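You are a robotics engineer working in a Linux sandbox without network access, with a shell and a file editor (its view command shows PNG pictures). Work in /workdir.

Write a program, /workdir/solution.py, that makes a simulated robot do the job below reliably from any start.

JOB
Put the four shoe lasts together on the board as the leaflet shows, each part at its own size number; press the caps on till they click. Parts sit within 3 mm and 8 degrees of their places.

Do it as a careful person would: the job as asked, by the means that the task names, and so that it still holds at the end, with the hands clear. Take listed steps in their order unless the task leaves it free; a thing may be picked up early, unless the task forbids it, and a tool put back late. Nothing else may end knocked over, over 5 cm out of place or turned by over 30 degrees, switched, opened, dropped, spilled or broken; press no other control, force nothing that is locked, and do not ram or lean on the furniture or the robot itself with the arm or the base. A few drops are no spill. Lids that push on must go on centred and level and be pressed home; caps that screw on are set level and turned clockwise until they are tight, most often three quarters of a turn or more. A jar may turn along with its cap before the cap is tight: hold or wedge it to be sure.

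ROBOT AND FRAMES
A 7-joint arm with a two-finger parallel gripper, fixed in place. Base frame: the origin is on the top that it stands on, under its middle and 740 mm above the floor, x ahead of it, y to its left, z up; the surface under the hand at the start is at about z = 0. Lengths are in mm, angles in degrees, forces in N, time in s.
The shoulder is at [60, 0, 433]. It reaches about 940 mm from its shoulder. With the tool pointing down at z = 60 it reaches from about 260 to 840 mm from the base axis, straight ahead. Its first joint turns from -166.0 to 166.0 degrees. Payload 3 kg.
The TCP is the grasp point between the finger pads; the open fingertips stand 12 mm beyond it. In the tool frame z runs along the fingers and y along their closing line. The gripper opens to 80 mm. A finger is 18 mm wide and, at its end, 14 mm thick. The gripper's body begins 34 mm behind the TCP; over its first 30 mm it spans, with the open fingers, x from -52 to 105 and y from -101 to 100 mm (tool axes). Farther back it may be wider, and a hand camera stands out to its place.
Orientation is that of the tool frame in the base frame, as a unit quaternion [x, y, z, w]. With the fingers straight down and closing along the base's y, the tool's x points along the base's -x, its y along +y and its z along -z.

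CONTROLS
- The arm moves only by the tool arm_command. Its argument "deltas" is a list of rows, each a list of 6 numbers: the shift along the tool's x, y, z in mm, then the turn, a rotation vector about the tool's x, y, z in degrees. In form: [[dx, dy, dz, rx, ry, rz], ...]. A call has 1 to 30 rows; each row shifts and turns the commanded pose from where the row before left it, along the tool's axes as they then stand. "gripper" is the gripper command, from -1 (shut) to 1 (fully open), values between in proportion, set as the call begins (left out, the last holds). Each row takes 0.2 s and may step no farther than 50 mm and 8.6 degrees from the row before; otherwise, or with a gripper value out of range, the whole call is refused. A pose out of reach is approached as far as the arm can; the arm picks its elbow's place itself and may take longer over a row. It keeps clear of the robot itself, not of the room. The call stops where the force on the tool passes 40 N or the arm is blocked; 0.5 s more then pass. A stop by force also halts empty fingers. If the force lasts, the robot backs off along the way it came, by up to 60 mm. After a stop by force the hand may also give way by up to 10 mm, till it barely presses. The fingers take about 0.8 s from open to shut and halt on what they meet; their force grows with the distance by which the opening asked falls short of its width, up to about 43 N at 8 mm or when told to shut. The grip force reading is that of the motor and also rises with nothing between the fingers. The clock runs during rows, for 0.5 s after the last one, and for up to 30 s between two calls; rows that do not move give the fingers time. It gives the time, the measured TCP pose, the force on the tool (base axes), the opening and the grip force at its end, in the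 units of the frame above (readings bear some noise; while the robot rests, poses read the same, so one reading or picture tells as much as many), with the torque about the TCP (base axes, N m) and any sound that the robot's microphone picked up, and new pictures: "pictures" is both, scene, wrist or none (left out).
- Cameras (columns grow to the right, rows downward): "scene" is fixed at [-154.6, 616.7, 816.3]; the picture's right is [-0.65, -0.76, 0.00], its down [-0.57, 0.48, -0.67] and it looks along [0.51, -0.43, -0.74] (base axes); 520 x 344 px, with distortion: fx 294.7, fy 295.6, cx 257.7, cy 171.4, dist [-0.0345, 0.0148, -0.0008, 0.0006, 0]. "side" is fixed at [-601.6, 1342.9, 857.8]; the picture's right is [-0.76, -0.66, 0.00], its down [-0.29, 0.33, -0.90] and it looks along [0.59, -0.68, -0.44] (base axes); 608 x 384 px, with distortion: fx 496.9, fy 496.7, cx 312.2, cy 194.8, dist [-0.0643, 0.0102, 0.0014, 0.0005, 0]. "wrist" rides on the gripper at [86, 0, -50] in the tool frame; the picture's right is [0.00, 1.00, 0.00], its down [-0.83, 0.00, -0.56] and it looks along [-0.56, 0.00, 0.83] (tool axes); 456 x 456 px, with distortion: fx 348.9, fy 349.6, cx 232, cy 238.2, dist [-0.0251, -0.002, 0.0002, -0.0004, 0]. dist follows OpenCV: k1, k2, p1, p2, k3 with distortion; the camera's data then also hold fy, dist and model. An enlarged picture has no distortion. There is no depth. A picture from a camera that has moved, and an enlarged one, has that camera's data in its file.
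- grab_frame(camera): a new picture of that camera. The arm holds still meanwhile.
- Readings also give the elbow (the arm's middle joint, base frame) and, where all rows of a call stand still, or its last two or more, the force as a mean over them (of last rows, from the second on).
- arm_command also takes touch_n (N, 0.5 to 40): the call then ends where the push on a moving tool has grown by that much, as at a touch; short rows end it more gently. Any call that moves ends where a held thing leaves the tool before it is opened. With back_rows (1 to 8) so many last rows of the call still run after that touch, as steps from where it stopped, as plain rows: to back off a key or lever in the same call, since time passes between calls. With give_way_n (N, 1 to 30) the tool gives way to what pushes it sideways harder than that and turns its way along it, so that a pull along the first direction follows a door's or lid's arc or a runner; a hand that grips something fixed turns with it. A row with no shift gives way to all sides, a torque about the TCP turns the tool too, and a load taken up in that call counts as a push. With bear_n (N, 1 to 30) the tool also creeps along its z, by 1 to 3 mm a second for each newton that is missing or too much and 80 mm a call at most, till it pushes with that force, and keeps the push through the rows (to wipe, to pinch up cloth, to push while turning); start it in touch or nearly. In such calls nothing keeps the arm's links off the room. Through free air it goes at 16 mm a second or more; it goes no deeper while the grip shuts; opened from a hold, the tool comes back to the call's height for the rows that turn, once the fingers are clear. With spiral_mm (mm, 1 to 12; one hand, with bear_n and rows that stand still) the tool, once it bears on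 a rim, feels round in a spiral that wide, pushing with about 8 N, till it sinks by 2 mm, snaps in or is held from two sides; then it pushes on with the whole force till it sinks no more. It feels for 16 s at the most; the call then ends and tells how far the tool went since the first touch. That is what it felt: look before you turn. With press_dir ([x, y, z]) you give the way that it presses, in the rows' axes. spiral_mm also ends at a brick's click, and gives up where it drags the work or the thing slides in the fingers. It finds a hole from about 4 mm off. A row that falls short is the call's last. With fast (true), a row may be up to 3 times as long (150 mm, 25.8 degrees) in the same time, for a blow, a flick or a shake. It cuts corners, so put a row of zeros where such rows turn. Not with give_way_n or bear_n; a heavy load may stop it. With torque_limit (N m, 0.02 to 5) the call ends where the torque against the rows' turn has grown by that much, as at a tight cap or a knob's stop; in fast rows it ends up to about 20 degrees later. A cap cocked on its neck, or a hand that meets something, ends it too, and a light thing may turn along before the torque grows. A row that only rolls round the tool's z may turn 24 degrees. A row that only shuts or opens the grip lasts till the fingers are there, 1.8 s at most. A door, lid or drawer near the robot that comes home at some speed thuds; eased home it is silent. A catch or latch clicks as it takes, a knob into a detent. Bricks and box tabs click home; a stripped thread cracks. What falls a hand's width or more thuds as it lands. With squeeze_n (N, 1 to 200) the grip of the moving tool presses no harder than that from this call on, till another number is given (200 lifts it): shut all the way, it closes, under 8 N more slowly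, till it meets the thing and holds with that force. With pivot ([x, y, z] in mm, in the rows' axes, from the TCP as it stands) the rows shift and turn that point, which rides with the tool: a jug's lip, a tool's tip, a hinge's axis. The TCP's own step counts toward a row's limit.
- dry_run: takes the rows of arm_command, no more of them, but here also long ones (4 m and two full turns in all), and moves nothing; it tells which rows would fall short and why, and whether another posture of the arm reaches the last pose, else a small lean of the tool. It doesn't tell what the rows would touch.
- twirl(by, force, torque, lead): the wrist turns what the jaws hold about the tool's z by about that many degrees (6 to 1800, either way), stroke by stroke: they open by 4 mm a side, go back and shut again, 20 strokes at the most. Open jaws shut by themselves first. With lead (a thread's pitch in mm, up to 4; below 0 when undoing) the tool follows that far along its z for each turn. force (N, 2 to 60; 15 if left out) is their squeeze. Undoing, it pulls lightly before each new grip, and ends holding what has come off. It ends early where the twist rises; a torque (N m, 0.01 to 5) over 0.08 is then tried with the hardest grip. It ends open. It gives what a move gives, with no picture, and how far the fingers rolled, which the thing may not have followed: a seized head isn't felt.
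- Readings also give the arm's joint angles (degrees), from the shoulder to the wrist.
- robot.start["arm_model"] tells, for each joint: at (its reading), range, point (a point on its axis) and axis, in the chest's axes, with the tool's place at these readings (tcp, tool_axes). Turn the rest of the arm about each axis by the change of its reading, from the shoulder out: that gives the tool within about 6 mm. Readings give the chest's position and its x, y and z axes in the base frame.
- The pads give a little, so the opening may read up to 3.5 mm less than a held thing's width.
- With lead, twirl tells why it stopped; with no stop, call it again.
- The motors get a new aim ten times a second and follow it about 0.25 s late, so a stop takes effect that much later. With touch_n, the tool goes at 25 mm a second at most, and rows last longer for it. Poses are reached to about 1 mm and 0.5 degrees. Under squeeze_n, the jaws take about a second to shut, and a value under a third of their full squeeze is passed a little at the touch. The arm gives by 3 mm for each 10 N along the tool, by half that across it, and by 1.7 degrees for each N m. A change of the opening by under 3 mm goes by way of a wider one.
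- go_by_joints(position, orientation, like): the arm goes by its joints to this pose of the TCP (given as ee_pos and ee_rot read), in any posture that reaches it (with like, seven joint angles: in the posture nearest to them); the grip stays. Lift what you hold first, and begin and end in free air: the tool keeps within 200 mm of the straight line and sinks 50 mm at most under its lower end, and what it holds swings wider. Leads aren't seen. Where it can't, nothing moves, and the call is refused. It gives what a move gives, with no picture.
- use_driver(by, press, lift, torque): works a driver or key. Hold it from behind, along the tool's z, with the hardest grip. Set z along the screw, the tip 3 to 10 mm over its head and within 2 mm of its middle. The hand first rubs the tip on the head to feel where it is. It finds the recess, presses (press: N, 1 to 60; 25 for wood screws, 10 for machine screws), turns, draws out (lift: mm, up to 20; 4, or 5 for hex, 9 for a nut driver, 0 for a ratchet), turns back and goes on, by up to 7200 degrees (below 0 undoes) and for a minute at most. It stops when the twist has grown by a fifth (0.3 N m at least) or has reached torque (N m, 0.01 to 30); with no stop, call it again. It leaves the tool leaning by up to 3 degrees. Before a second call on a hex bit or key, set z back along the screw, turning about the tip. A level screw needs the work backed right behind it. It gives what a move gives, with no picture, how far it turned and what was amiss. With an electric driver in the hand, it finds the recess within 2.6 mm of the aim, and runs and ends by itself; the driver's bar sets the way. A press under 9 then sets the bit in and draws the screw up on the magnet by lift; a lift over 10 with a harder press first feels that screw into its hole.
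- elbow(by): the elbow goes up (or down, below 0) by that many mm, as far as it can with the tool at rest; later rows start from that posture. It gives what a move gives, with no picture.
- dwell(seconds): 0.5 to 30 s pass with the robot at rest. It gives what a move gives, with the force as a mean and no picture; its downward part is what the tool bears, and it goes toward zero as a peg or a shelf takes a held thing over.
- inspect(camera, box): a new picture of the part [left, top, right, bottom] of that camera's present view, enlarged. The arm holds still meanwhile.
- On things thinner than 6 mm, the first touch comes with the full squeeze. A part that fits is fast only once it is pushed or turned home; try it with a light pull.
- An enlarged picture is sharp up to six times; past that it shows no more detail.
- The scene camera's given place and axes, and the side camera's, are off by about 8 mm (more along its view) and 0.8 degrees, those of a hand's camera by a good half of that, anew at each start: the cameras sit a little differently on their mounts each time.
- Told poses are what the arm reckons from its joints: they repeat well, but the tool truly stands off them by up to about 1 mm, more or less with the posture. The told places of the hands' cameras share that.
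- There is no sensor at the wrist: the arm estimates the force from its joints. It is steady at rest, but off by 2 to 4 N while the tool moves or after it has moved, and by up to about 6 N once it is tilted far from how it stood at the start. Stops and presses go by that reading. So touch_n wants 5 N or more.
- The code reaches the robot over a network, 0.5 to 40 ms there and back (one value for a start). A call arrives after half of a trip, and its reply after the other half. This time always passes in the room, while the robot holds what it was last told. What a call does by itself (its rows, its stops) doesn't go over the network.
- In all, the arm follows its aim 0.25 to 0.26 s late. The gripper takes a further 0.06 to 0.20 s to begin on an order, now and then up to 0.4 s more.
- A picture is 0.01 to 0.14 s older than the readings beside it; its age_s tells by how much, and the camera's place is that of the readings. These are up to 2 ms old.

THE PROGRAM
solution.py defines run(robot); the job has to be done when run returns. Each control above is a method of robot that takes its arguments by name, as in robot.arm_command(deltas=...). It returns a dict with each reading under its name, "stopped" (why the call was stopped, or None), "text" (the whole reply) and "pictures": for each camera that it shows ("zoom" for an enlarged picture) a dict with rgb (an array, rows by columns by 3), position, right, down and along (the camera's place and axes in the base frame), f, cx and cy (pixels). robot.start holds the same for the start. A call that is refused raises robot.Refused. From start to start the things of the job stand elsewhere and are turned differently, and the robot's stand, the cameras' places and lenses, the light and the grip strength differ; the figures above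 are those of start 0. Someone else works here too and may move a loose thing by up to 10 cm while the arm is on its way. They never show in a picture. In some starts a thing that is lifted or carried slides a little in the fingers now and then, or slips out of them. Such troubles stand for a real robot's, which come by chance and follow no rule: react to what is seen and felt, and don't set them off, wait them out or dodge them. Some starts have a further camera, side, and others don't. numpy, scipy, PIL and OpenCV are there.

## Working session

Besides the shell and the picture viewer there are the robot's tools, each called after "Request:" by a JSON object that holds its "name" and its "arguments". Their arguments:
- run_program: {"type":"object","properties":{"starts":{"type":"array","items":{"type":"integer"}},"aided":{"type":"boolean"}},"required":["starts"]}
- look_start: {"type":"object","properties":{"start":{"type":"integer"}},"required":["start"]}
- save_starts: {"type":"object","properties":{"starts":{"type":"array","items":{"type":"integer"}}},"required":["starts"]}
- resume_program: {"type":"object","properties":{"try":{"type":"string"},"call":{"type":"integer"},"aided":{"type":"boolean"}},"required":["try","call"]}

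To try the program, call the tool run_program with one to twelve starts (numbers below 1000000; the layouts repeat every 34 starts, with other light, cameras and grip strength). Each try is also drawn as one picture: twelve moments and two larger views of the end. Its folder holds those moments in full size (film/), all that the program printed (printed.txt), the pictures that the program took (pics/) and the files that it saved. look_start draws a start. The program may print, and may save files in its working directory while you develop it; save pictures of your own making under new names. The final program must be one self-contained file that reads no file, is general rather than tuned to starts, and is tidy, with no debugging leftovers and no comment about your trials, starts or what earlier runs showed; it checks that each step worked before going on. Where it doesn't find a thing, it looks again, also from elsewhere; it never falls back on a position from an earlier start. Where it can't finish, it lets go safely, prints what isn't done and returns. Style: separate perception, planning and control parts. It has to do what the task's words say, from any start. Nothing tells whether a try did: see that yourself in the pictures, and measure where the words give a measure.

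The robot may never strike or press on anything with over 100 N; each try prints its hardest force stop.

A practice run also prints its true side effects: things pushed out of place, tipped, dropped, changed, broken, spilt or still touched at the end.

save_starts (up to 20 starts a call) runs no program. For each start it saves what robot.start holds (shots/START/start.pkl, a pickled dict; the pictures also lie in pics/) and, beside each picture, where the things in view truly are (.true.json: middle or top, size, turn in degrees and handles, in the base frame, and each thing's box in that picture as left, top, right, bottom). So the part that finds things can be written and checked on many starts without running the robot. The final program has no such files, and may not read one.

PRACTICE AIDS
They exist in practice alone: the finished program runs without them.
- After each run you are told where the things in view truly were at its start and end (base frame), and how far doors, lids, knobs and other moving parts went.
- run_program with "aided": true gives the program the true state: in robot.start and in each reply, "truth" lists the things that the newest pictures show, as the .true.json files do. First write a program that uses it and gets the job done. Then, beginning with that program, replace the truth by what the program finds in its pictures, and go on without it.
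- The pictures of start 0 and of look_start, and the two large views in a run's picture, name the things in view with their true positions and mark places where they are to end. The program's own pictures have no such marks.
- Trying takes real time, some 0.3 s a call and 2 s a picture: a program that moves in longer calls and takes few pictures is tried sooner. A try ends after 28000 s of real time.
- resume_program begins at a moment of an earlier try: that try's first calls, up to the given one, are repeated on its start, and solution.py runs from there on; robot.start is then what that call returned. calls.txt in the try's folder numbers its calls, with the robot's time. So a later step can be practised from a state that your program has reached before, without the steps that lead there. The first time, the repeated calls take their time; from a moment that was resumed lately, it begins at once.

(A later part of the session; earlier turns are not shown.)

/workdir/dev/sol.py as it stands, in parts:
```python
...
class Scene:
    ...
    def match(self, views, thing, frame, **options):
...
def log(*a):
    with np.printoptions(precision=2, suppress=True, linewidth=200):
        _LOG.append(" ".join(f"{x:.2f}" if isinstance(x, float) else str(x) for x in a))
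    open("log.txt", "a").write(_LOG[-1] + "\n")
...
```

View /workdir/pics/b.png

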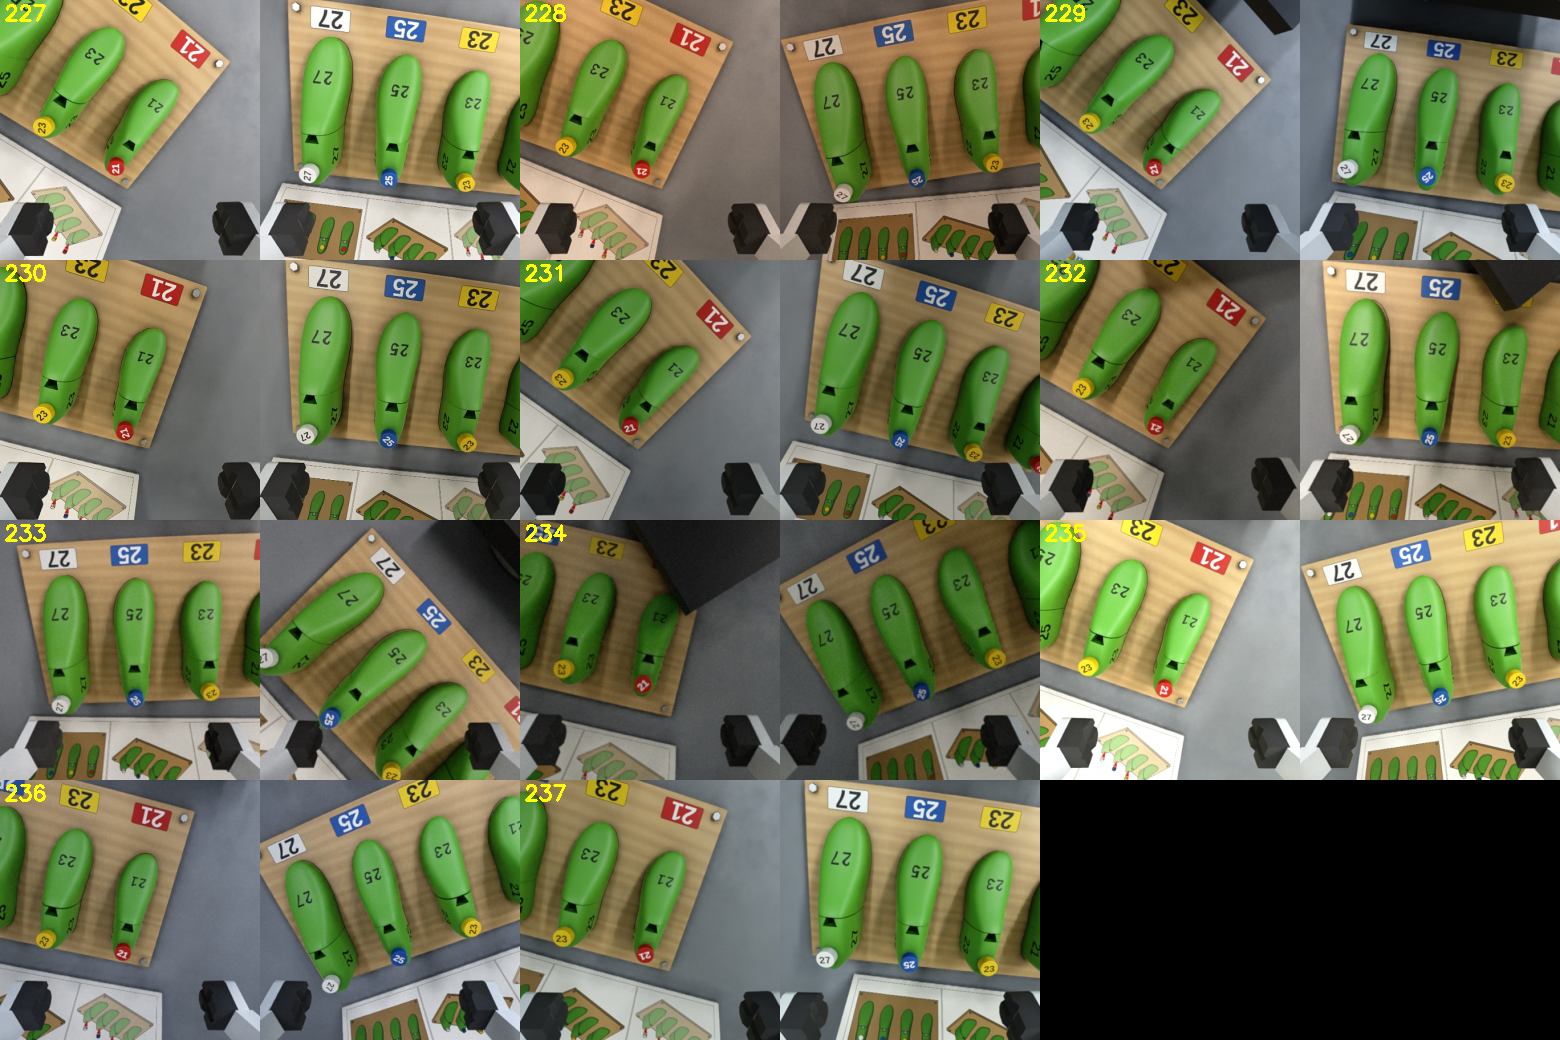

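Request:
{"name": "run_program", "arguments": {"starts": [3400,3401,3402,3403,3404,3405,3406,3407,3408,3409,3410,3411]}}

```text
start 3400: the program ran to its end; ended at 462 s after 387 calls; force stops 0; side effects: none; picture: runs/033_start3400/film.png
truly, at the start (base frame, mm): heel block middle [416.0, -269.0, 30.0], turned -24.0 degrees; last forepart middle [297.0, 326.0, 25.0], turned 175.0 degrees; heel block middle [85.0, 460.0, 32.0], turned -32.0 degrees; last forepart middle [404.0, -376.0, 27.0], turned 5.0 degrees; heel block middle [301.0, -373.0, 33.0], turned 92.0 degrees; last forepart middle [492.0, 475.0, 28.0], turned 70.0 degrees; heel block middle [469.0, 338.0, 35.0], turned -80.0 degrees; last forepart middle [280.0, -186.0, 30.0], turned 102.0 degrees; size cap middle [323.0, 552.0, 6.0], turned -30.0 degrees; size cap middle [603.0, -262.0, 6.0], turned 25.0 degrees; size cap middle [337.0, -262.0, 6.0], turned 104.0 degrees; size cap middle [72.0, 278.0, 6.0], turned 44.0 degrees
truly, at the end (base frame, mm): heel block middle [388.0, 218.0, 44.0], turned -90.0 degrees; last forepart middle [323.0, 219.0, 39.0], turned -89.0 degrees; heel block middle [390.0, 126.0, 46.0], turned -90.0 degrees; last forepart middle [317.0, 127.0, 41.0], turned -90.0 degrees; heel block middle [393.0, 34.0, 47.0], turned -90.0 degrees; last forepart middle [314.0, 36.0, 42.0], turned -90.0 degrees; heel block middle [396.0, -58.0, 49.0], turned -89.0 degrees; last forepart middle [310.0, -58.0, 44.0], turned -90.0 degrees; size cap middle [393.0, 218.0, 75.0], turned 100.0 degrees; size cap middle [396.0, 126.0, 78.0], turned 147.0 degrees; size cap middle [399.0, 34.0, 81.0], turned 115.0 degrees; size cap middle [403.0, -58.0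, 84.0], turned 135.0 degrees; leaflet middle [591.0, 38.0, 133.0], turned -90.0 degrees
heel 21: the arm stopped: stopped in row 5: the held thing left the tool; the commanded pose is now the measured one
All four lasts are together.

start 3401: the program ran to its end; ended at 583 s after 481 calls; force stops 0; side effects: none; picture: runs/033_start3401/film.png
truly, at the start (base frame, mm): heel block middle [231.0, -313.0, 30.0], turned 52.0 degrees; last forepart middle [267.0, 588.0, 25.0], turned 81.0 degrees; heel block middle [336.0, 452.0, 32.0], turned -129.0 degrees; last forepart middle [294.0, -178.0, 27.0], turned 82.0 degrees; heel block middle [171.0, -207.0, 33.0], turned 99.0 degrees; last forepart middle [458.0, 564.0, 28.0], turned -6.0 degrees; heel block middle [29.0, 421.0, 35.0], turned -11.0 degrees; last forepart middle [254.0, -91.0, 30.0], turned -94.0 degrees; size cap middle [140.0, 593.0, 6.0], turned 11.0 degrees; size cap middle [385.0, -238.0, 6.0], turned -90.0 degrees; size cap middle [538.0, -110.0, 6.0], turned 139.0 degrees; size cap middle [360.0, 585.0, 6.0], turned 99.0 degrees
truly, at the end (base frame, mm): heel block middle [338.0, 318.0, 44.0], turned -91.0 degrees; last forepart middle [272.0, 319.0, 39.0], turned -90.0 degrees; heel block middle [341.0, 226.0, 46.0], turned -90.0 degrees; last forepart middle [268.0, 227.0, 41.0], turned -90.0 degrees; heel block middle [344.0, 134.0, 47.0], turned -91.0 degrees; last forepart middle [264.0, 136.0, 42.0], turned -90.0 degrees; heel block middle [346.0, 42.0, 49.0], turned -90.0 degrees; last forepart middle [260.0, 44.0, 44.0], turned -90.0 degrees; size cap middle [344.0, 318.0, 75.0], turned 21.0 degrees; size cap middle [347.0, 226.0, 78.0], turned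 -47.0 degrees; size cap middle [350.0, 134.0, 81.0], turned 68.0 degrees; size cap middle [353.0, 42.0, 84.0], turned 39.0 degrees; leaflet middle [546.0, 185.0, 133.0], turned -90.0 degrees
heel 21: it is not between the fingers
heel 23: the arm stopped: stopped in row 7: the held thing left the tool; the commanded pose is now the measured one
heel 23: the arm stopped: stopped in row 5: the held thing left the tool; the commanded pose is now the measured one
All four lasts are together.

start 3402: the program ran to its end; ended at 442 s after 385 calls; force stops 0; side effects: none; picture: runs/033_start3402/film.png
truly, at the start (base frame, mm): heel block middle [451.0, -171.0, 30.0], turned -165.0 degrees; last forepart middle [91.0, 523.0, 25.0], turned -174.0 degrees; heel block middle [-131.0, 394.0, 32.0], turned -111.0 degrees; last forepart middle [571.0, 31.0, 27.0], turned 164.0 degrees; heel block middle [587.0, 173.0, 33.0], turned -64.0 degrees; last forepart middle [-44.0, 628.0, 28.0], turned 12.0 degrees; heel block middle [2.0, 373.0, 35.0], turned -42.0 degrees; last forepart middle [372.0, 26.0, 30.0], turned -62.0 degrees; size cap middle [123.0, 751.0, 6.0], turned 110.0 degrees; size cap middle [491.0, 144.0, 6.0], turned -126.0 degrees; size cap middle [691.0, 139.0, 6.0], turned -75.0 degrees; size cap middle [-20.0, 458.0, 6.0], turned -84.0 degrees; leaflet middle [406.0, 407.0, 133.0], turned -45.0 degrees
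truly, at the end (base frame, mm): heel block middle [156.0, 393.0, 44.0], turned -46.0 degrees; last forepart middle [108.0, 348.0, 39.0], turned -46.0 degrees; heel block middle [223.0, 330.0, 46.0], turned -45.0 degrees; last forepart middle [170.0, 279.0, 41.0], turned -46.0 degrees; heel block middle [290.0, 267.0, 47.0], turned -45.0 degrees; last forepart middle [233.0, 212.0, 42.0], turned -46.0 degrees; heel block middle [357.0, 203.0, 49.0], turned -46.0 degrees; last forepart middle [294.0, 144.0, 44.0], turned -46.0 degrees; size cap middle [160.0, 397.0, 75.0], turned 95.0 degrees; size cap middle [227.0, 334.0, 78.0], turned 148.0 degrees; size cap middle [295.0, 272.0, 81.0], turned -159.0 degrees; size cap middle [362.0, 208.0, 84.0], turned 141.0 degrees; leaflet middle [406.0, 407.0, 133.0], turned -45.0 degrees
All four lasts are together.

start 3403: the program ran to its end; ended at 496 s after 425 calls; force stops 0; side effects: none; picture: runs/033_start3403/film.png
truly, at the start (base frame, mm): heel block middle [324.0, -475.0, 30.0], turned -152.0 degrees; last forepart middle [351.0, 351.0, 25.0], turned -27.0 degrees; heel block middle [220.0, 211.0, 32.0], turned 63.0 degrees; last forepart middle [419.0, -370.0, 27.0], turned -95.0 degrees; heel block middle [132.0, -365.0, 33.0], turned -99.0 degrees; last forepart middle [44.0, 256.0, 28.0], turned -8.0 degrees; heel block middle [212.0, 439.0, 35.0], turned 52.0 degrees; last forepart middle [320.0, -280.0, 30.0], turned -98.0 degrees; size cap middle [441.0, 336.0, 6.0], turned 52.0 degrees; size cap middle [474.0, -265.0, 6.0], turned -11.0 degrees; size cap middle [498.0, -219.0, 6.0], turned -162.0 degrees; size cap middle [538.0, 334.0, 6.0], turned 90.0 degrees;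 leaflet middle [536.0, 31.0, 133.0], turned -89.0 degrees
truly, at the end (base frame, mm): heel block middle [338.0, 118.0, 44.0], turned -90.0 degrees; last forepart middle [271.0, 119.0, 39.0], turned -90.0 degrees; heel block middle [341.0, 26.0, 46.0], turned -90.0 degrees; last forepart middle [269.0, 28.0, 41.0], turned -90.0 degrees; heel block middle [343.0, -66.0, 47.0], turned -90.0 degrees; last forepart middle [263.0, -64.0, 42.0], turned -90.0 degrees; heel block middle [346.0, -158.0, 49.0], turned -90.0 degrees; last forepart middle [260.0, -156.0, 44.0], turned -90.0 degrees; size cap middle [344.0, 118.0, 75.0], turned -9.0 degrees; size cap middle [347.0, 26.0, 78.0], turned -61.0 degrees; size cap middle [350.0, -66.0, 81.0], turned -63.0 degrees; size cap middle [354.0, -158.0, 84.0], turned -10.0 degrees; leaflet middle [536.0, 31.0, 133.0], turned -89.0 degrees
forepart 25: it has shifted in the fingers
cap 27: something is in the way
All four lasts are together.

start 3404: the program ran to its end; ended at 376 s after 349 calls; force stops 0; side effects: none; picture: runs/033_start3404/film.png
truly, at the start (base frame, mm): heel block middle [248.0, -424.0, 30.0], turned 133.0 degrees; last forepart middle [405.0, 166.0, 25.0], turned -53.0 degrees; heel block middle [398.0, 281.0, 32.0], turned -51.0 degrees; last forepart middle [451.0, -454.0, 27.0], turned -153.0 degrees; heel block middle [123.0, -300.0, 33.0], turned -16.0 degrees; last forepart middle [302.0, 409.0, 28.0], turned -100.0 degrees; heel block middle [252.0, 286.0, 35.0], turned -1.0 degrees; last forepart middle [387.0, -332.0, 30.0], turned -104.0 degrees; size cap middle [521.0, 422.0, 6.0], turned -129.0 degrees; size cap middle [257.0, -499.0, 6.0], turned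 101.0 degrees; size cap middle [179.0, -373.0, 6.0], turned 50.0 degrees; size cap middle [501.0, 225.0, 6.0], turned 148.0 degrees; leaflet middle [589.0, -47.0, 133.0], turned -90.0 degrees
truly, at the end (base frame, mm): heel block middle [388.0, 68.0, 44.0], turned -90.0 degrees; last forepart middle [322.0, 69.0, 39.0], turned -90.0 degrees; heel block middle [391.0, -24.0, 46.0], turned -90.0 degrees; last forepart middle [317.0, -23.0, 41.0], turned -90.0 degrees; heel block middle [394.0, -116.0, 47.0], turned -90.0 degrees; last forepart middle [314.0, -115.0, 42.0], turned -90.0 degrees; heel block middle [396.0, -208.0, 49.0], turned -90.0 degrees; last forepart middle [310.0, -207.0, 44.0], turned -90.0 degrees; size cap middle [393.0, 68.0, 75.0], turned 102.0 degrees; size cap middle [396.0, -24.0, 78.0], turned -148.0 degrees; size cap middle [400.0, -116.0, 81.0], turned 150.0 degrees; size cap middle [403.0, -208.0, 84.0], turned 158.0 degrees; leaflet middle [589.0, -47.0, 133.0], turned -90.0 degrees
All four lasts are together.

start 3405: the program ran to its end; ended at 535 s after 443 calls; force stops 0; side effects: none; picture: runs/033_start3405/film.png
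truly, at the start (base frame, mm): heel block middle [309.0, -251.0, 30.0], turned -125.0 degrees; last forepart middle [402.0, 426.0, 25.0], turned 158.0 degrees; heel block middle [197.0, 544.0, 32.0], turned -10.0 degrees; last forepart middle [500.0, -361.0, 27.0], turned -67.0 degrees; heel block middle [218.0, -211.0, 33.0], turned -40.0 degrees; last forepart middle [488.0, 590.0, 28.0], turned -13.0 degrees; heel block middle [148.0, 354.0, 35.0], turned -86.0 degrees; last forepart middle [468.0, -129.0, 30.0], turned 111.0 degrees; size cap middle [627.0, 418.0, 6.0], turned 122.0 degrees; size cap middle [292.0, -313.0, 6.0], turned 139.0 degrees; size cap middle [131.0, -211.0, 6.0], turned -143.0 degrees; size cap middle [247.0, 361.0, 6.0], turned 42.0 degrees; leaflet middle [582.0, 155.0, 133.0], turned -88.0 degrees
truly, at the end (base frame, mm): heel block middle [388.0, 268.0, 44.0], turned -91.0 degrees; last forepart middle [322.0, 269.0, 39.0], turned -90.0 degrees; heel block middle [390.0, 176.0, 46.0], turned -90.0 degrees; last forepart middle [318.0, 178.0, 41.0], turned -90.0 degrees; heel block middle [393.0, 84.0, 47.0], turned -90.0 degrees; last forepart middle [314.0, 85.0, 42.0], turned -90.0 degrees; heel block middle [397.0, -8.0, 49.0], turned -90.0 degrees; last forepart middle [311.0, -6.0, 44.0], turned -91.0 degrees; size cap middle [393.0, 268.0, 75.0], turned 109.0 degrees; size cap middle [396.0, 176.0, 78.0], turned -110.0 degrees; size cap middle [400.0, 84.0, 81.0], turned -33.0 degrees; size cap middle [404.0, -8.0, 84.0], turned -158.0 degrees; leaflet middle [582.0, 155.0, 133.0], turned -88.0 degrees
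heel 25: it is no longer where it was
cap 25: the arm stopped: the held thing left the tool; the commanded pose is now the measured one
All four lasts are together.

start 3406: the program ran to its end; ended at 671 s after 577 calls; force stops 0; side effects: none; picture: runs/033_start3406/film.png
truly, at the start (base frame, mm): heel block middle [189.0, -335.0, 30.0], turned -95.0 degrees; last forepart middle [455.0, 173.0, 25.0], turned -108.0 degrees; heel block middle [294.0, 163.0, 32.0], turned -98.0 degrees; last forepart middle [389.0, -498.0, 27.0], turned -88.0 degrees; heel block middle [78.0, -487.0, 33.0], turned -133.0 degrees; last forepart middle [514.0, 387.0, 28.0], turned 62.0 degrees; heel block middle [264.0, 390.0, 35.0], turned -36.0 degrees; last forepart middle [386.0, -387.0, 30.0], turned 29.0 degrees; size cap middle [348.0, 484.0, 6.0], turned -25.0 degrees; size cap middle [195.0, -436.0, 6.0], turned -74.0 degrees; size cap middle [571.0, -482.0, 6.0], turned 108.0 degrees; size cap middle [450.0, 279.0, 6.0], turned 34.0 degrees; leaflet middle [586.0, -166.0, 133.0], turned -94.0 degrees
truly, at the end (base frame, mm): heel block middle [388.0, 68.0, 44.0], turned -91.0 degrees; last forepart middle [322.0, 69.0, 39.0], turned -89.0 degrees; heel block middle [391.0, -24.0, 46.0], turned -90.0 degrees; last forepart middle [319.0, -22.0, 41.0], turned -90.0 degrees; heel block middle [393.0, -116.0, 47.0], turned -90.0 degrees; last forepart middle [314.0, -115.0, 42.0], turned -89.0 degrees; heel block middle [396.0, -208.0, 49.0], turned -90.0 degrees; last forepart middle [310.0, -206.0, 44.0], turned -90.0 degrees; size cap middle [393.0, 68.0, 75.0], turned -86.0 degrees; size cap middle [397.0, -24.0, 78.0], turned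 36.0 degrees; size cap middle [400.0, -116.0, 81.0], turned -142.0 degrees; size cap middle [403.0, -208.0, 84.0], turned -57.0 degrees; leaflet middle [586.0, -166.0, 133.0], turned -94.0 degrees
heel 21: it is not between the fingers
forepart 23: it does not sit at its place
forepart 23: its heel is not seen on the peg
All four lasts are together.

start 3407: the program ran to its end; ended at 563 s after 460 calls; force stops 0; side effects: none; picture: runs/033_start3407/film.png
truly, at the start (base frame, mm): heel block middle [172.0, -301.0, 30.0], turned -120.0 degrees; last forepart middle [262.0, 331.0, 25.0], turned 152.0 degrees; heel block middle [579.0, 245.0, 32.0], turned -41.0 degrees; last forepart middle [468.0, -337.0, 27.0], turned 142.0 degrees; heel block middle [367.0, -451.0, 33.0], turned 102.0 degrees; last forepart middle [372.0, 463.0, 28.0], turned -105.0 degrees; heel block middle [128.0, 282.0, 35.0], turned 121.0 degrees; last forepart middle [403.0, -215.0, 30.0], turned -82.0 degrees; size cap middle [98.0, 363.0, 6.0], turned 31.0 degrees; size cap middle [268.0, -233.0, 6.0], turned -114.0 degrees; size cap middle [159.0, 117.0, 6.0], turned 39.0 degrees; leaflet middle [587.0, -47.0, 133.0], turned -92.0 degrees
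truly, at the end (base frame, mm): heel block middle [388.0, 168.0, 44.0], turned -90.0 degrees; last forepart middle [322.0, 169.0, 39.0], turned -90.0 degrees; heel block middle [391.0, 76.0, 46.0], turned -90.0 degrees; last forepart middle [317.0, 77.0, 41.0], turned -90.0 degrees; heel block middle [393.0, -16.0, 47.0], turned -90.0 degrees; last forepart middle [314.0, -15.0, 42.0], turned -90.0 degrees; heel block middle [396.0, -108.0, 49.0], turned -90.0 degrees; last forepart middle [311.0, -106.0, 44.0], turned -90.0 degrees; size cap middle [393.0, 168.0, 75.0], turned 160.0 degrees; size cap middle [397.0, 76.0, 78.0], turned -134.0 degrees; size cap middle [400.0, -16.0, 81.0], turned -159.0 degrees; size cap middle [403.0, -108.0, 84.0], turned -34.0 degrees; leaflet middle [587.0, -47.0, 133.0], turned -92.0 degrees
heel 23: it is not between the fingers
All four lasts are together.

start 3408: the program ran to its end; ended at 393 s after 350 calls; force stops 0; side effects: none; picture: runs/033_start3408/film.png
truly, at the start (base frame, mm): heel block middle [381.0, -53.0, 30.0], turned -29.0 degrees; last forepart middle [181.0, 450.0, 25.0], turned -40.0 degrees; heel block middle [94.0, 366.0, 32.0], turned -118.0 degrees; last forepart middle [745.0, 52.0, 27.0], turned -42.0 degrees; heel block middle [405.0, -152.0, 33.0], turned 110.0 degrees; last forepart middle [151.0, 550.0, 28.0], turned 133.0 degrees; heel block middle [13.0, 492.0, 35.0], turned 122.0 degrees; last forepart middle [540.0, 46.0, 30.0], turned -108.0 degrees; size cap middle [-45.0, 328.0, 6.0], turned 112.0 degrees; size cap middle [597.0, -103.0, 6.0], turned 119.0 degrees; size cap middle [639.0, -87.0, 6.0], turned -53.0 degrees; size cap middle [107.0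, 680.0, 6.0], turned 38.0 degrees; leaflet middle [479.0, 357.0, 133.0], turned -45.0 degrees
truly, at the end (base frame, mm): heel block middle [226.0, 323.0, 44.0], turned -45.0 degrees; last forepart middle [179.0, 277.0, 39.0], turned -45.0 degrees; heel block middle [293.0, 259.0, 46.0], turned -44.0 degrees; last forepart middle [242.0, 209.0, 41.0], turned -45.0 degrees; heel block middle [360.0, 196.0, 47.0], turned -45.0 degrees; last forepart middle [303.0, 141.0, 42.0], turned -45.0 degrees; heel block middle [427.0, 133.0, 49.0], turned -45.0 degrees; last forepart middle [366.0, 73.0, 44.0], turned -45.0 degrees; size cap middle [230.0, 327.0, 75.0], turned -164.0 degrees; size cap middle [297.0, 263.0, 78.0], turned 104.0 degrees; size cap middle [364.0, 201.0, 81.0], turned 102.0 degrees; size cap middle [432.0, 138.0, 84.0], turned -167.0 degrees; leaflet middle [479.0, 357.0, 133.0], turned -45.0 degrees
All four lasts are together.

start 3409: the program ran to its end; ended at 870 s after 737 calls; force stops 0; side effects: none; picture: runs/033_start3409/film.png
truly, at the start (base frame, mm): heel block middle [623.0, -205.0, 30.0], turned 39.0 degrees; last forepart middle [-123.0, 322.0, 25.0], turned -173.0 degrees; heel block middle [-66.0, 529.0, 32.0], turned 61.0 degrees; last forepart middle [710.0, -30.0, 27.0], turned -23.0 degrees; heel block middle [327.0, -135.0, 33.0], turned 97.0 degrees; last forepart middle [152.0, 533.0, 28.0], turned -23.0 degrees; heel block middle [26.0, 355.0, 35.0], turned -86.0 degrees; last forepart middle [552.0, 57.0, 30.0], turned -66.0 degrees; size cap middle [31.0, 544.0, 6.0], turned 157.0 degrees; size cap middle [506.0, -130.0, 6.0], turned -36.0 degrees; size cap middle [518.0, -79.0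, 6.0], turned 174.0 degrees; size cap middle [-12.0, 672.0, 6.0], turned -165.0 degrees; leaflet middle [463.0, 384.0, 133.0], turned -44.0 degrees
truly, at the end (base frame, mm): heel block middle [227.0, 323.0, 44.0], turned -46.0 degrees; last forepart middle [179.0, 277.0, 39.0], turned -45.0 degrees; heel block middle [294.0, 259.0, 46.0], turned -45.0 degrees; last forepart middle [242.0, 209.0, 41.0], turned -45.0 degrees; heel block middle [360.0, 196.0, 47.0], turned -45.0 degrees; last forepart middle [304.0, 141.0, 42.0], turned -44.0 degrees; heel block middle [427.0, 133.0, 49.0], turned -45.0 degrees; last forepart middle [365.0, 74.0, 44.0], turned -46.0 degrees; size cap middle [231.0, 327.0, 75.0], turned 0.0 degrees; size cap middle [298.0, 264.0, 78.0], turned -53.0 degrees; size cap middle [365.0, 201.0, 81.0], turned -32.0 degrees; size cap middle [432.0, 138.0, 84.0], turned -49.0 degrees; leaflet middle [463.0, 384.0, 133.0], turned -44.0 degrees
heel 21: the arm stopped: stopped in row 22: the held thing left the tool; the commanded pose is now the measured one
heel 21: the arm stopped: stopped in row 11: the held thing left the tool; the commanded pose is now the measured one
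All four lasts are together.

start 3410: the program ran to its end; ended at 495 s after 422 calls; force stops 1, the hardest at 40 N; side effects: none; picture: runs/033_start3410/film.png
truly, at the start (base frame, mm): heel block middle [374.0, -344.0, 30.0], turned 124.0 degrees; last forepart middle [425.0, 453.0, 25.0], turned -149.0 degrees; heel block middle [318.0, 540.0, 32.0], turned -22.0 degrees; last forepart middle [420.0, -225.0, 27.0], turned -77.0 degrees; heel block middle [275.0, -238.0, 33.0], turned 11.0 degrees; last forepart middle [601.0, 525.0, 28.0], turned 147.0 degrees; heel block middle [233.0, 472.0, 35.0], turned -3.0 degrees; last forepart middle [379.0, -113.0, 30.0], turned -84.0 degrees; size cap middle [179.0, 593.0, 6.0], turned -176.0 degrees; size cap middle [256.0, -314.0, 6.0], turned -40.0 degrees; size cap middle [98.0, -212.0, 6.0], turned 140.0 degrees; size cap middle [547.0, 383.0, 6.0], turned 103.0 degrees; leaflet middle [576.0, 60.0, 133.0], turned -92.0 degrees
truly, at the end (base frame, mm): heel block middle [388.0, 268.0, 44.0], turned -90.0 degrees; last forepart middle [321.0, 268.0, 39.0], turned -89.0 degrees; heel block middle [391.0, 176.0, 46.0], turned -90.0 degrees; last forepart middle [318.0, 176.0, 41.0], turned -90.0 degrees; heel block middle [394.0, 84.0, 47.0], turned -92.0 degrees; last forepart middle [314.0, 86.0, 42.0], turned -90.0 degrees; heel block middle [396.0, -8.0, 49.0], turned -89.0 degrees; last forepart middle [310.0, -9.0, 44.0], turned -88.0 degrees; size cap middle [393.0, 268.0, 75.0], turned 56.0 degrees; size cap middle [397.0, 176.0, 78.0], turned 73.0 degrees; size cap middle [400.0, 84.0, 81.0], turned 13.0 degrees; size cap middle [403.0, -8.0, 84.0], turned -74.0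 degrees; leaflet middle [576.0, 60.0, 133.0], turned -92.0 degrees
forepart 27: the arm stopped: stopped in row 14: the held thing left the tool; the commanded pose is now the measured one
All four lasts are together.

start 3411: the program ran to its end; ended at 635 s after 546 calls; force stops 0; side effects: none; picture: runs/033_start3411/film.png
truly, at the start (base frame, mm): heel block middle [34.0, -434.0, 30.0], turned 95.0 degrees; last forepart middle [483.0, 88.0, 25.0], turned -105.0 degrees; heel block middle [699.0, 4.0, 32.0], turned -135.0 degrees; last forepart middle [-11.0, -261.0, 27.0], turned -150.0 degrees; heel block middle [-122.0, -339.0, 33.0], turned 145.0 degrees; last forepart middle [662.0, -99.0, 28.0], turned 37.0 degrees; heel block middle [401.0, 331.0, 35.0], turned 174.0 degrees; last forepart middle [98.0, -572.0, 30.0], turned -28.0 degrees; size cap middle [403.0, 204.0, 6.0], turned -177.0 degrees; size cap middle [220.0, -521.0, 6.0], turned 141.0 degrees; size cap middle [159.0, -454.0, 6.0], turned -47.0 degrees; size cap middle [431.0, 165.0, 6.0], turned -111.0 degrees
truly, at the end (base frame, mm): heel block middle [464.0, -84.0, 44.0], turned -135.0 degrees; last forepart middle [418.0, -37.0, 39.0], turned -135.0 degrees; heel block middle [400.0, -152.0, 46.0], turned -135.0 degrees; last forepart middle [351.0, -100.0, 41.0], turned -135.0 degrees; heel block middle [337.0, -219.0, 47.0], turned -136.0 degrees; last forepart middle [283.0, -161.0, 42.0], turned -135.0 degrees; heel block middle [275.0, -286.0, 49.0], turned -136.0 degrees; last forepart middle [216.0, -223.0, 44.0], turned -136.0 degrees; size cap middle [468.0, -88.0, 75.0], turned -172.0 degrees; size cap middle [405.0, -156.0,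 78.0], turned 86.0 degrees; size cap middle [342.0, -223.0, 81.0], turned -53.0 degrees; size cap middle [280.0, -291.0, 84.0], turned -151.0 degrees; leaflet middle [472.0, -333.0, 133.0], turned -138.0 degrees
heel 25: the arm stopped: stopped in row 10: the held thing left the tool; the commanded pose is now the measured one
forepart 27: the arm stopped: stopped in row 5: the held thing left the tool; the commanded pose is now the measured one
forepart 27: it has shifted in the fingers
forepart 27: it has shifted in the fingers
cap 27: the arm stopped: stopped in row 7: the held thing left the tool; the commanded pose is now the measured one
All four lasts are together.
```

```bash
cd /workdir && head -c 1500 runs/033_start3406/calls.txt; echo; ls runs/033_start3406/pics/*wrist.png | wc -l; python - <<'EOF'
import cv2, numpy as np, glob
w=sorted(glob.glob('runs/033_start3406/pics/*wrist.png'), key=lambda f:int(f.split('/')[-1].split('_')[0]))
sel=w[50:98]
tiles=[]
for f in sel:
    t=cv2.resize(cv2.imread(f),(190,190),interpolation=cv2.INTER_AREA); cv2.putText(t,f.split('/')[-1][:3],(3,14),0,0.5,(0,255,255),1); tiles.append(t)
cv2.imwrite('pics/b.png',np.vstack([np.hstack(tiles[i:i+8]) for i in range(0,48,8)]))
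EOF
```

```text
1 1.4 s arm_command
2 4.7 s arm_command
3 4.7 s grab_frame
4 6.7 s arm_command
5 6.7 s grab_frame
6 8.7 s arm_command
7 8.7 s grab_frame
8 10.8 s arm_command
9 10.8 s grab_frame
10 12.8 s arm_command
11 12.8 s grab_frame
12 14.7 s arm_command
13 14.8 s grab_frame
14 17.6 s arm_command
15 17.7 s grab_frame
16 24.9 s go_by_joints
17 26.2 s go_by_joints
18 26.3 s dry_run
19 30.8 s arm_command
20 30.9 s grab_frame
21 32.4 s go_by_joints
22 33.7 s go_by_joints
23 33.8 s dry_run
24 37.3 s arm_command
25 37.4 s grab_frame
26 37.4 s dry_run
27 40.0 s arm_command
28 40.0 s grab_frame
29 47.8 s dry_run
30 53.3 s arm_command
31 53.3 s dry_run
32 53.3 s grab_frame
33 54.8 s arm_command
34 55.9 s arm_command
35 59.4 s arm_command
36 59.5 s grab_frame
37 60.8 s arm_command
38 60.9 s grab_frame
39 62.4 s go_by_joints
40 63.8 s go_by_joints
41 63.8 s dry_run
42 67.8 s arm_command
43 67.8 s dry_run
44 67.8 s grab_frame
45 69.4 s arm_command
46 70.5 s arm_command
47 74.0 s arm_command
48 74.1 s grab_frame
49 75.4 s arm_command
50 77.1 s arm_command
51 77.1 s dry_run
52 79.1 s arm_command
53 79.1 s dry_run
54 79.1 s grab_frame
55 80.3 s arm_command
56 80.3 s grab_frame
57 81.3 s arm_command
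58 83.2 s arm_command
59 83.2 s grab_frame
60 84.2 s arm_command
61 85.5 s arm_command
62 86.8 s arm_command
63 86.9 s grab_frame
64 87.0 s dry_run
65 91.3 s arm_command
66 91.3 s dry_run
67 91.4 s grab_frame
68 92.6 s arm_command
69 93.7 s arm_command
70 97.2 s arm_command
71 97.3 s grab_frame
72 98.6 s arm
154
```

View /workdir/pics/b.png

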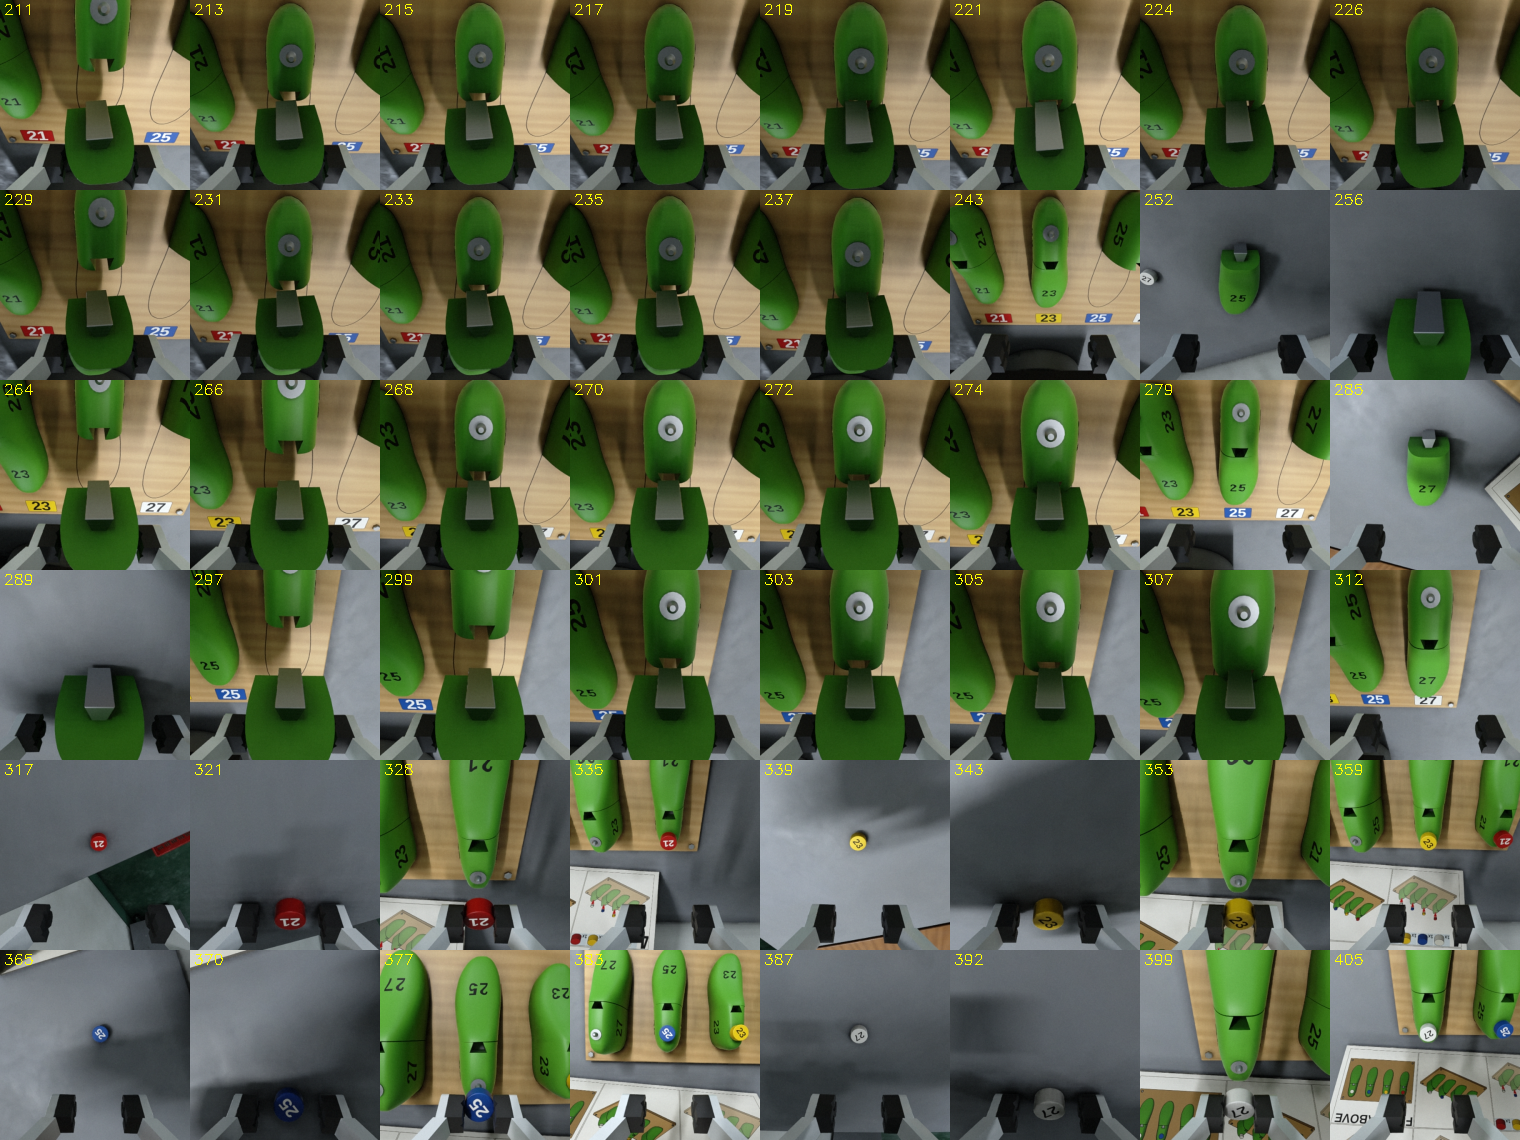

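```bash
cd /workdir && python - <<'EOF'
import cv2, numpy as np, glob
w=sorted(glob.glob('runs/033_start3406/pics/*wrist.png'), key=lambda f:int(f.split('/')[-1].split('_')[0]))
sel=w[98:154]
tiles=[]
for f in sel:
    t=cv2.resize(cv2.imread(f),(190,190),interpolation=cv2.INTER_AREA); cv2.putText(t,f.split('/')[-1][:3],(3,14),0,0.5,(0,255,255),1); tiles.append(t)
cv2.imwrite('pics/b.png',np.vstack([np.hstack(tiles[i:i+8]) for i in range(0,56,8)]))
EOF
```

```text
(no output)
```

View /workdir/pics/b.png

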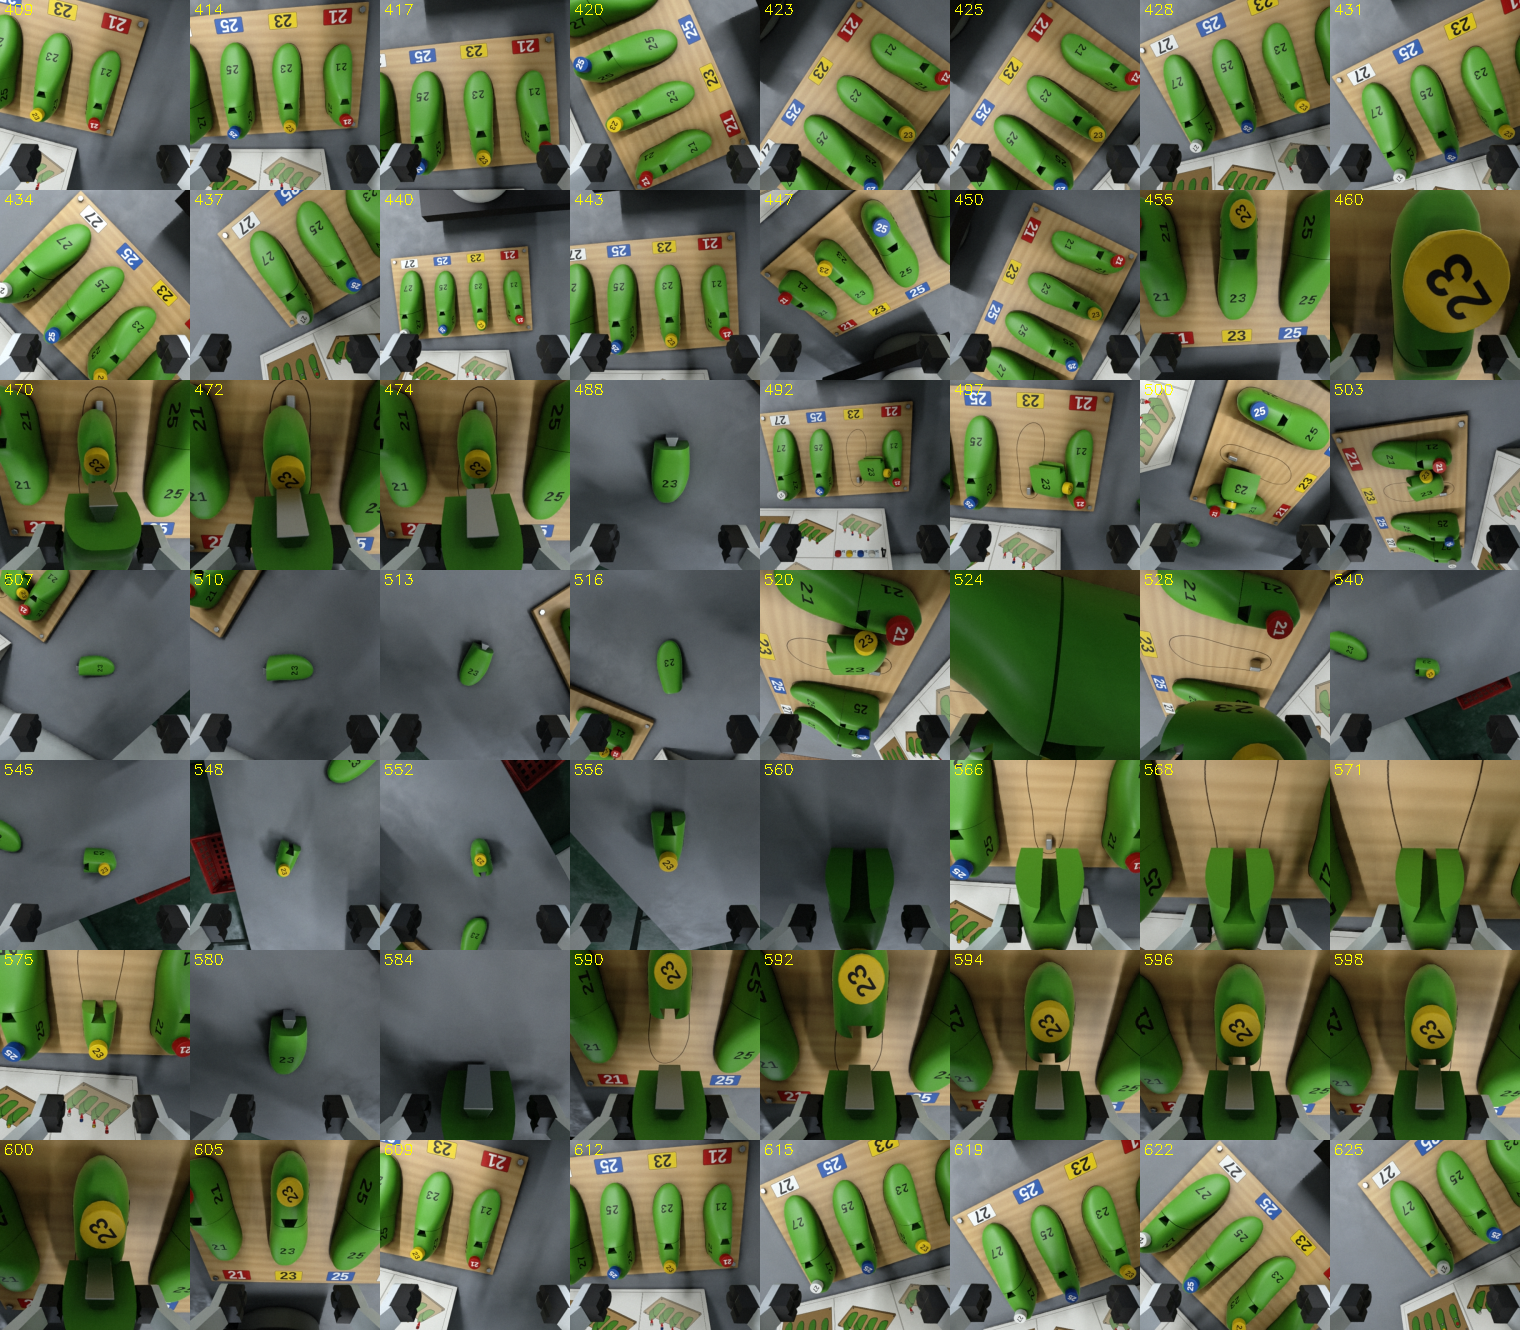

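```bash
cd /workdir && python - <<'EOF'
import re, glob, numpy as np
rows=[]
for f in glob.glob('runs/03[01]_*/log.txt')+glob.glob('runs/029_*/log.txt'):
    for l in open(f):
        m=re.match(r' confirm forepart (\d+) (\w+) \[(.*)\] ([\d.]+)',l)
        if m:
            s=int(m[1]); e=np.array(m[3].split(),float); c=0.3*s*20/3
            rows.append([s,m[2]=='True',e[0],e[1]+c*np.radians(e[5]),e[1],e[5],float(m[4])])
r=np.array(rows); print(len(r),'false',(r[:,1]==0).sum())
for n,k in (('x',2),('y centre',3),('y joint',4),('yaw',5),('norm',6)): print(n,np.percentile(r[:,k],[0,2,16,50,84,98,100]).round(2))
print(np.percentile(np.hypot(r[:,2]+0.8,r[:,3]),[50,84,98,100]).round(2))
print(r[r[:,6]>1.8].round(2))
EOF
sed -n '/def take(self/,/def shove/p' dev/m3_ctrl.py; sed -n '/def is_at_place/,/^def things_due/p' dev/m2_plan.py; cat dev/ed.py
```

```text
215 false 7
x [-3.53 -2.04 -1.36 -0.63  0.02  1.09  1.58]
y centre [-1.5  -0.99 -0.4   0.17  0.86  1.77  2.14]
y joint [-1.13 -0.89 -0.46 -0.04  0.42  1.32  1.52]
yaw [-1.16 -0.76 -0.19  0.21  0.74  1.51  2.04]
norm [0.06 0.14 0.48 0.98 1.65 2.47 3.53]
[0.78 1.35 2.41 2.73]
[[ 2.50e+01  1.00e+00 -1.83e+00 -5.30e-01 -3.40e-01 -2.20e-01  1.91e+00]
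 [ 2.30e+01  1.00e+00 -1.87e+00  4.50e-01  3.10e-01  1.70e-01  1.92e+00]
 [ 2.50e+01  1.00e+00 -2.04e+00  6.10e-01  3.80e-01  2.60e-01  2.12e+00]
 [ 2.10e+01  0.00e+00 -3.53e+00  6.00e-02 -4.00e-02  1.30e-01  3.53e+00]
 [ 2.50e+01  1.00e+00 -1.64e+00  1.00e+00  1.60e-01  9.60e-01  1.91e+00]
 [ 2.10e+01  1.00e+00 -2.00e+00  2.80e-01  2.10e-01  9.00e-02  2.02e+00]
 [ 2.70e+01  0.00e+00 -2.47e+00 -2.80e-01 -3.00e-01  2.00e-02  2.48e+00]
 [ 2.70e+01  1.00e+00 -1.76e+00 -4.80e-01 -4.50e-01 -3.00e-02  1.83e+00]
 [ 2.30e+01  1.00e+00 -2.04e+00 -4.00e-01 -5.70e-01  2.10e-01  2.07e+00]
 [ 2.50e+01  1.00e+00 -7.40e-01  2.05e+00  1.30e+00  8.60e-01  2.18e+00]
 [ 2.50e+01  0.00e+00 -2.15e+00  2.14e+00  1.38e+00  8.70e-01  3.02e+00]
 [ 2.50e+01  0.00e+00 -1.94e+00  2.13e+00  1.42e+00  8.10e-01  2.87e+00]
 [ 2.50e+01  1.00e+00 -1.01e+00  1.79e+00  1.44e+00  4.00e-01  2.05e+00]
 [ 2.70e+01  0.00e+00 -1.51e+00  1.96e+00  9.30e-01  1.09e+00  2.46e+00]
 [ 2.70e+01  0.00e+00 -2.05e+00  1.61e+00  2.40e-01  1.45e+00  2.60e+00]
 [ 2.70e+01  0.00e+00 -1.46e+00  1.74e+00  1.52e+00  2.30e-01  2.27e+00]
 [ 2.50e+01  1.00e+00  1.30e+00  1.58e+00  2.20e-01  1.56e+00  2.06e+00]
 [ 2.70e+01  1.00e+00 -1.82e+00  5.10e-01 -5.70e-01  1.15e+00  1.88e+00]]
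    def take(self, thing, grasp):
        """From the stand-off, close the fingers on the thing and lift it."""
        arm, scene = self.arm, self.scene
        log("take", thing, thing.pose[:3, 3], "tilt", tilt_of(thing.pose), "cost", grasp.cost, "lean", 180 - tilt_of(grasp.at(thing.pose)), "t", arm.reply["time"])  #DEV
        self.check_before_taking(thing, grasp)
        tool = grasp.at(thing.pose)
        way_out = lift(thing, tool, grasp.width, Obstacles(scene, without=[thing]))
        arm.grip(grasp.opening)
        arm.move([backed_off(tool), tool @ shift(z=-70)])
        arm.move([tool], touch_n=12)
        self.check_before_closing(thing)
        in_hand = inverse(grasp.tool)
        in_hand[[0, 2], 3] = (inverse(arm.pose) @ thing.pose)[[0, 2], 3]
        arm.grip(0.0)
        log(" width", arm.opening, grasp.width, arm.reply["gripper_force"])  #DEV
        if arm.opening < EMPTY or abs(arm.opening - grasp.width) > 12:
            raise Trouble("the fingers did not close on it")
        self.held, self.in_hand, self.way_back = thing, in_hand, []
        scene.note_table([thing])
        arm.withdraw(way_out)

    def shove(self, thing):
def is_at_place(scene, thing):
    """A heel that stands upright near its place can only be on its peg; the others are measured against it."""
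    if not thing.upright or not (thing.kind == HEEL or scene.thing(HEEL, thing.size).placed):
        return False
    error = np.linalg.norm(thing.centre - carry(goal_of(scene, thing), thing.shape.centre))
    return error < (6.0 if thing.kind == HEEL else 2.2)


def things_due(scene):
def sub(path,a,b,n=1):
    s=open(path).read(); assert s.count(a)==n,(path,s.count(a),a[:60]); open(path,'w').write(s.replace(a,b))
H,P,L,C='dev/m0_head.py','dev/m1_perc.py','dev/m2_plan.py','dev/m3_ctrl.py'
```

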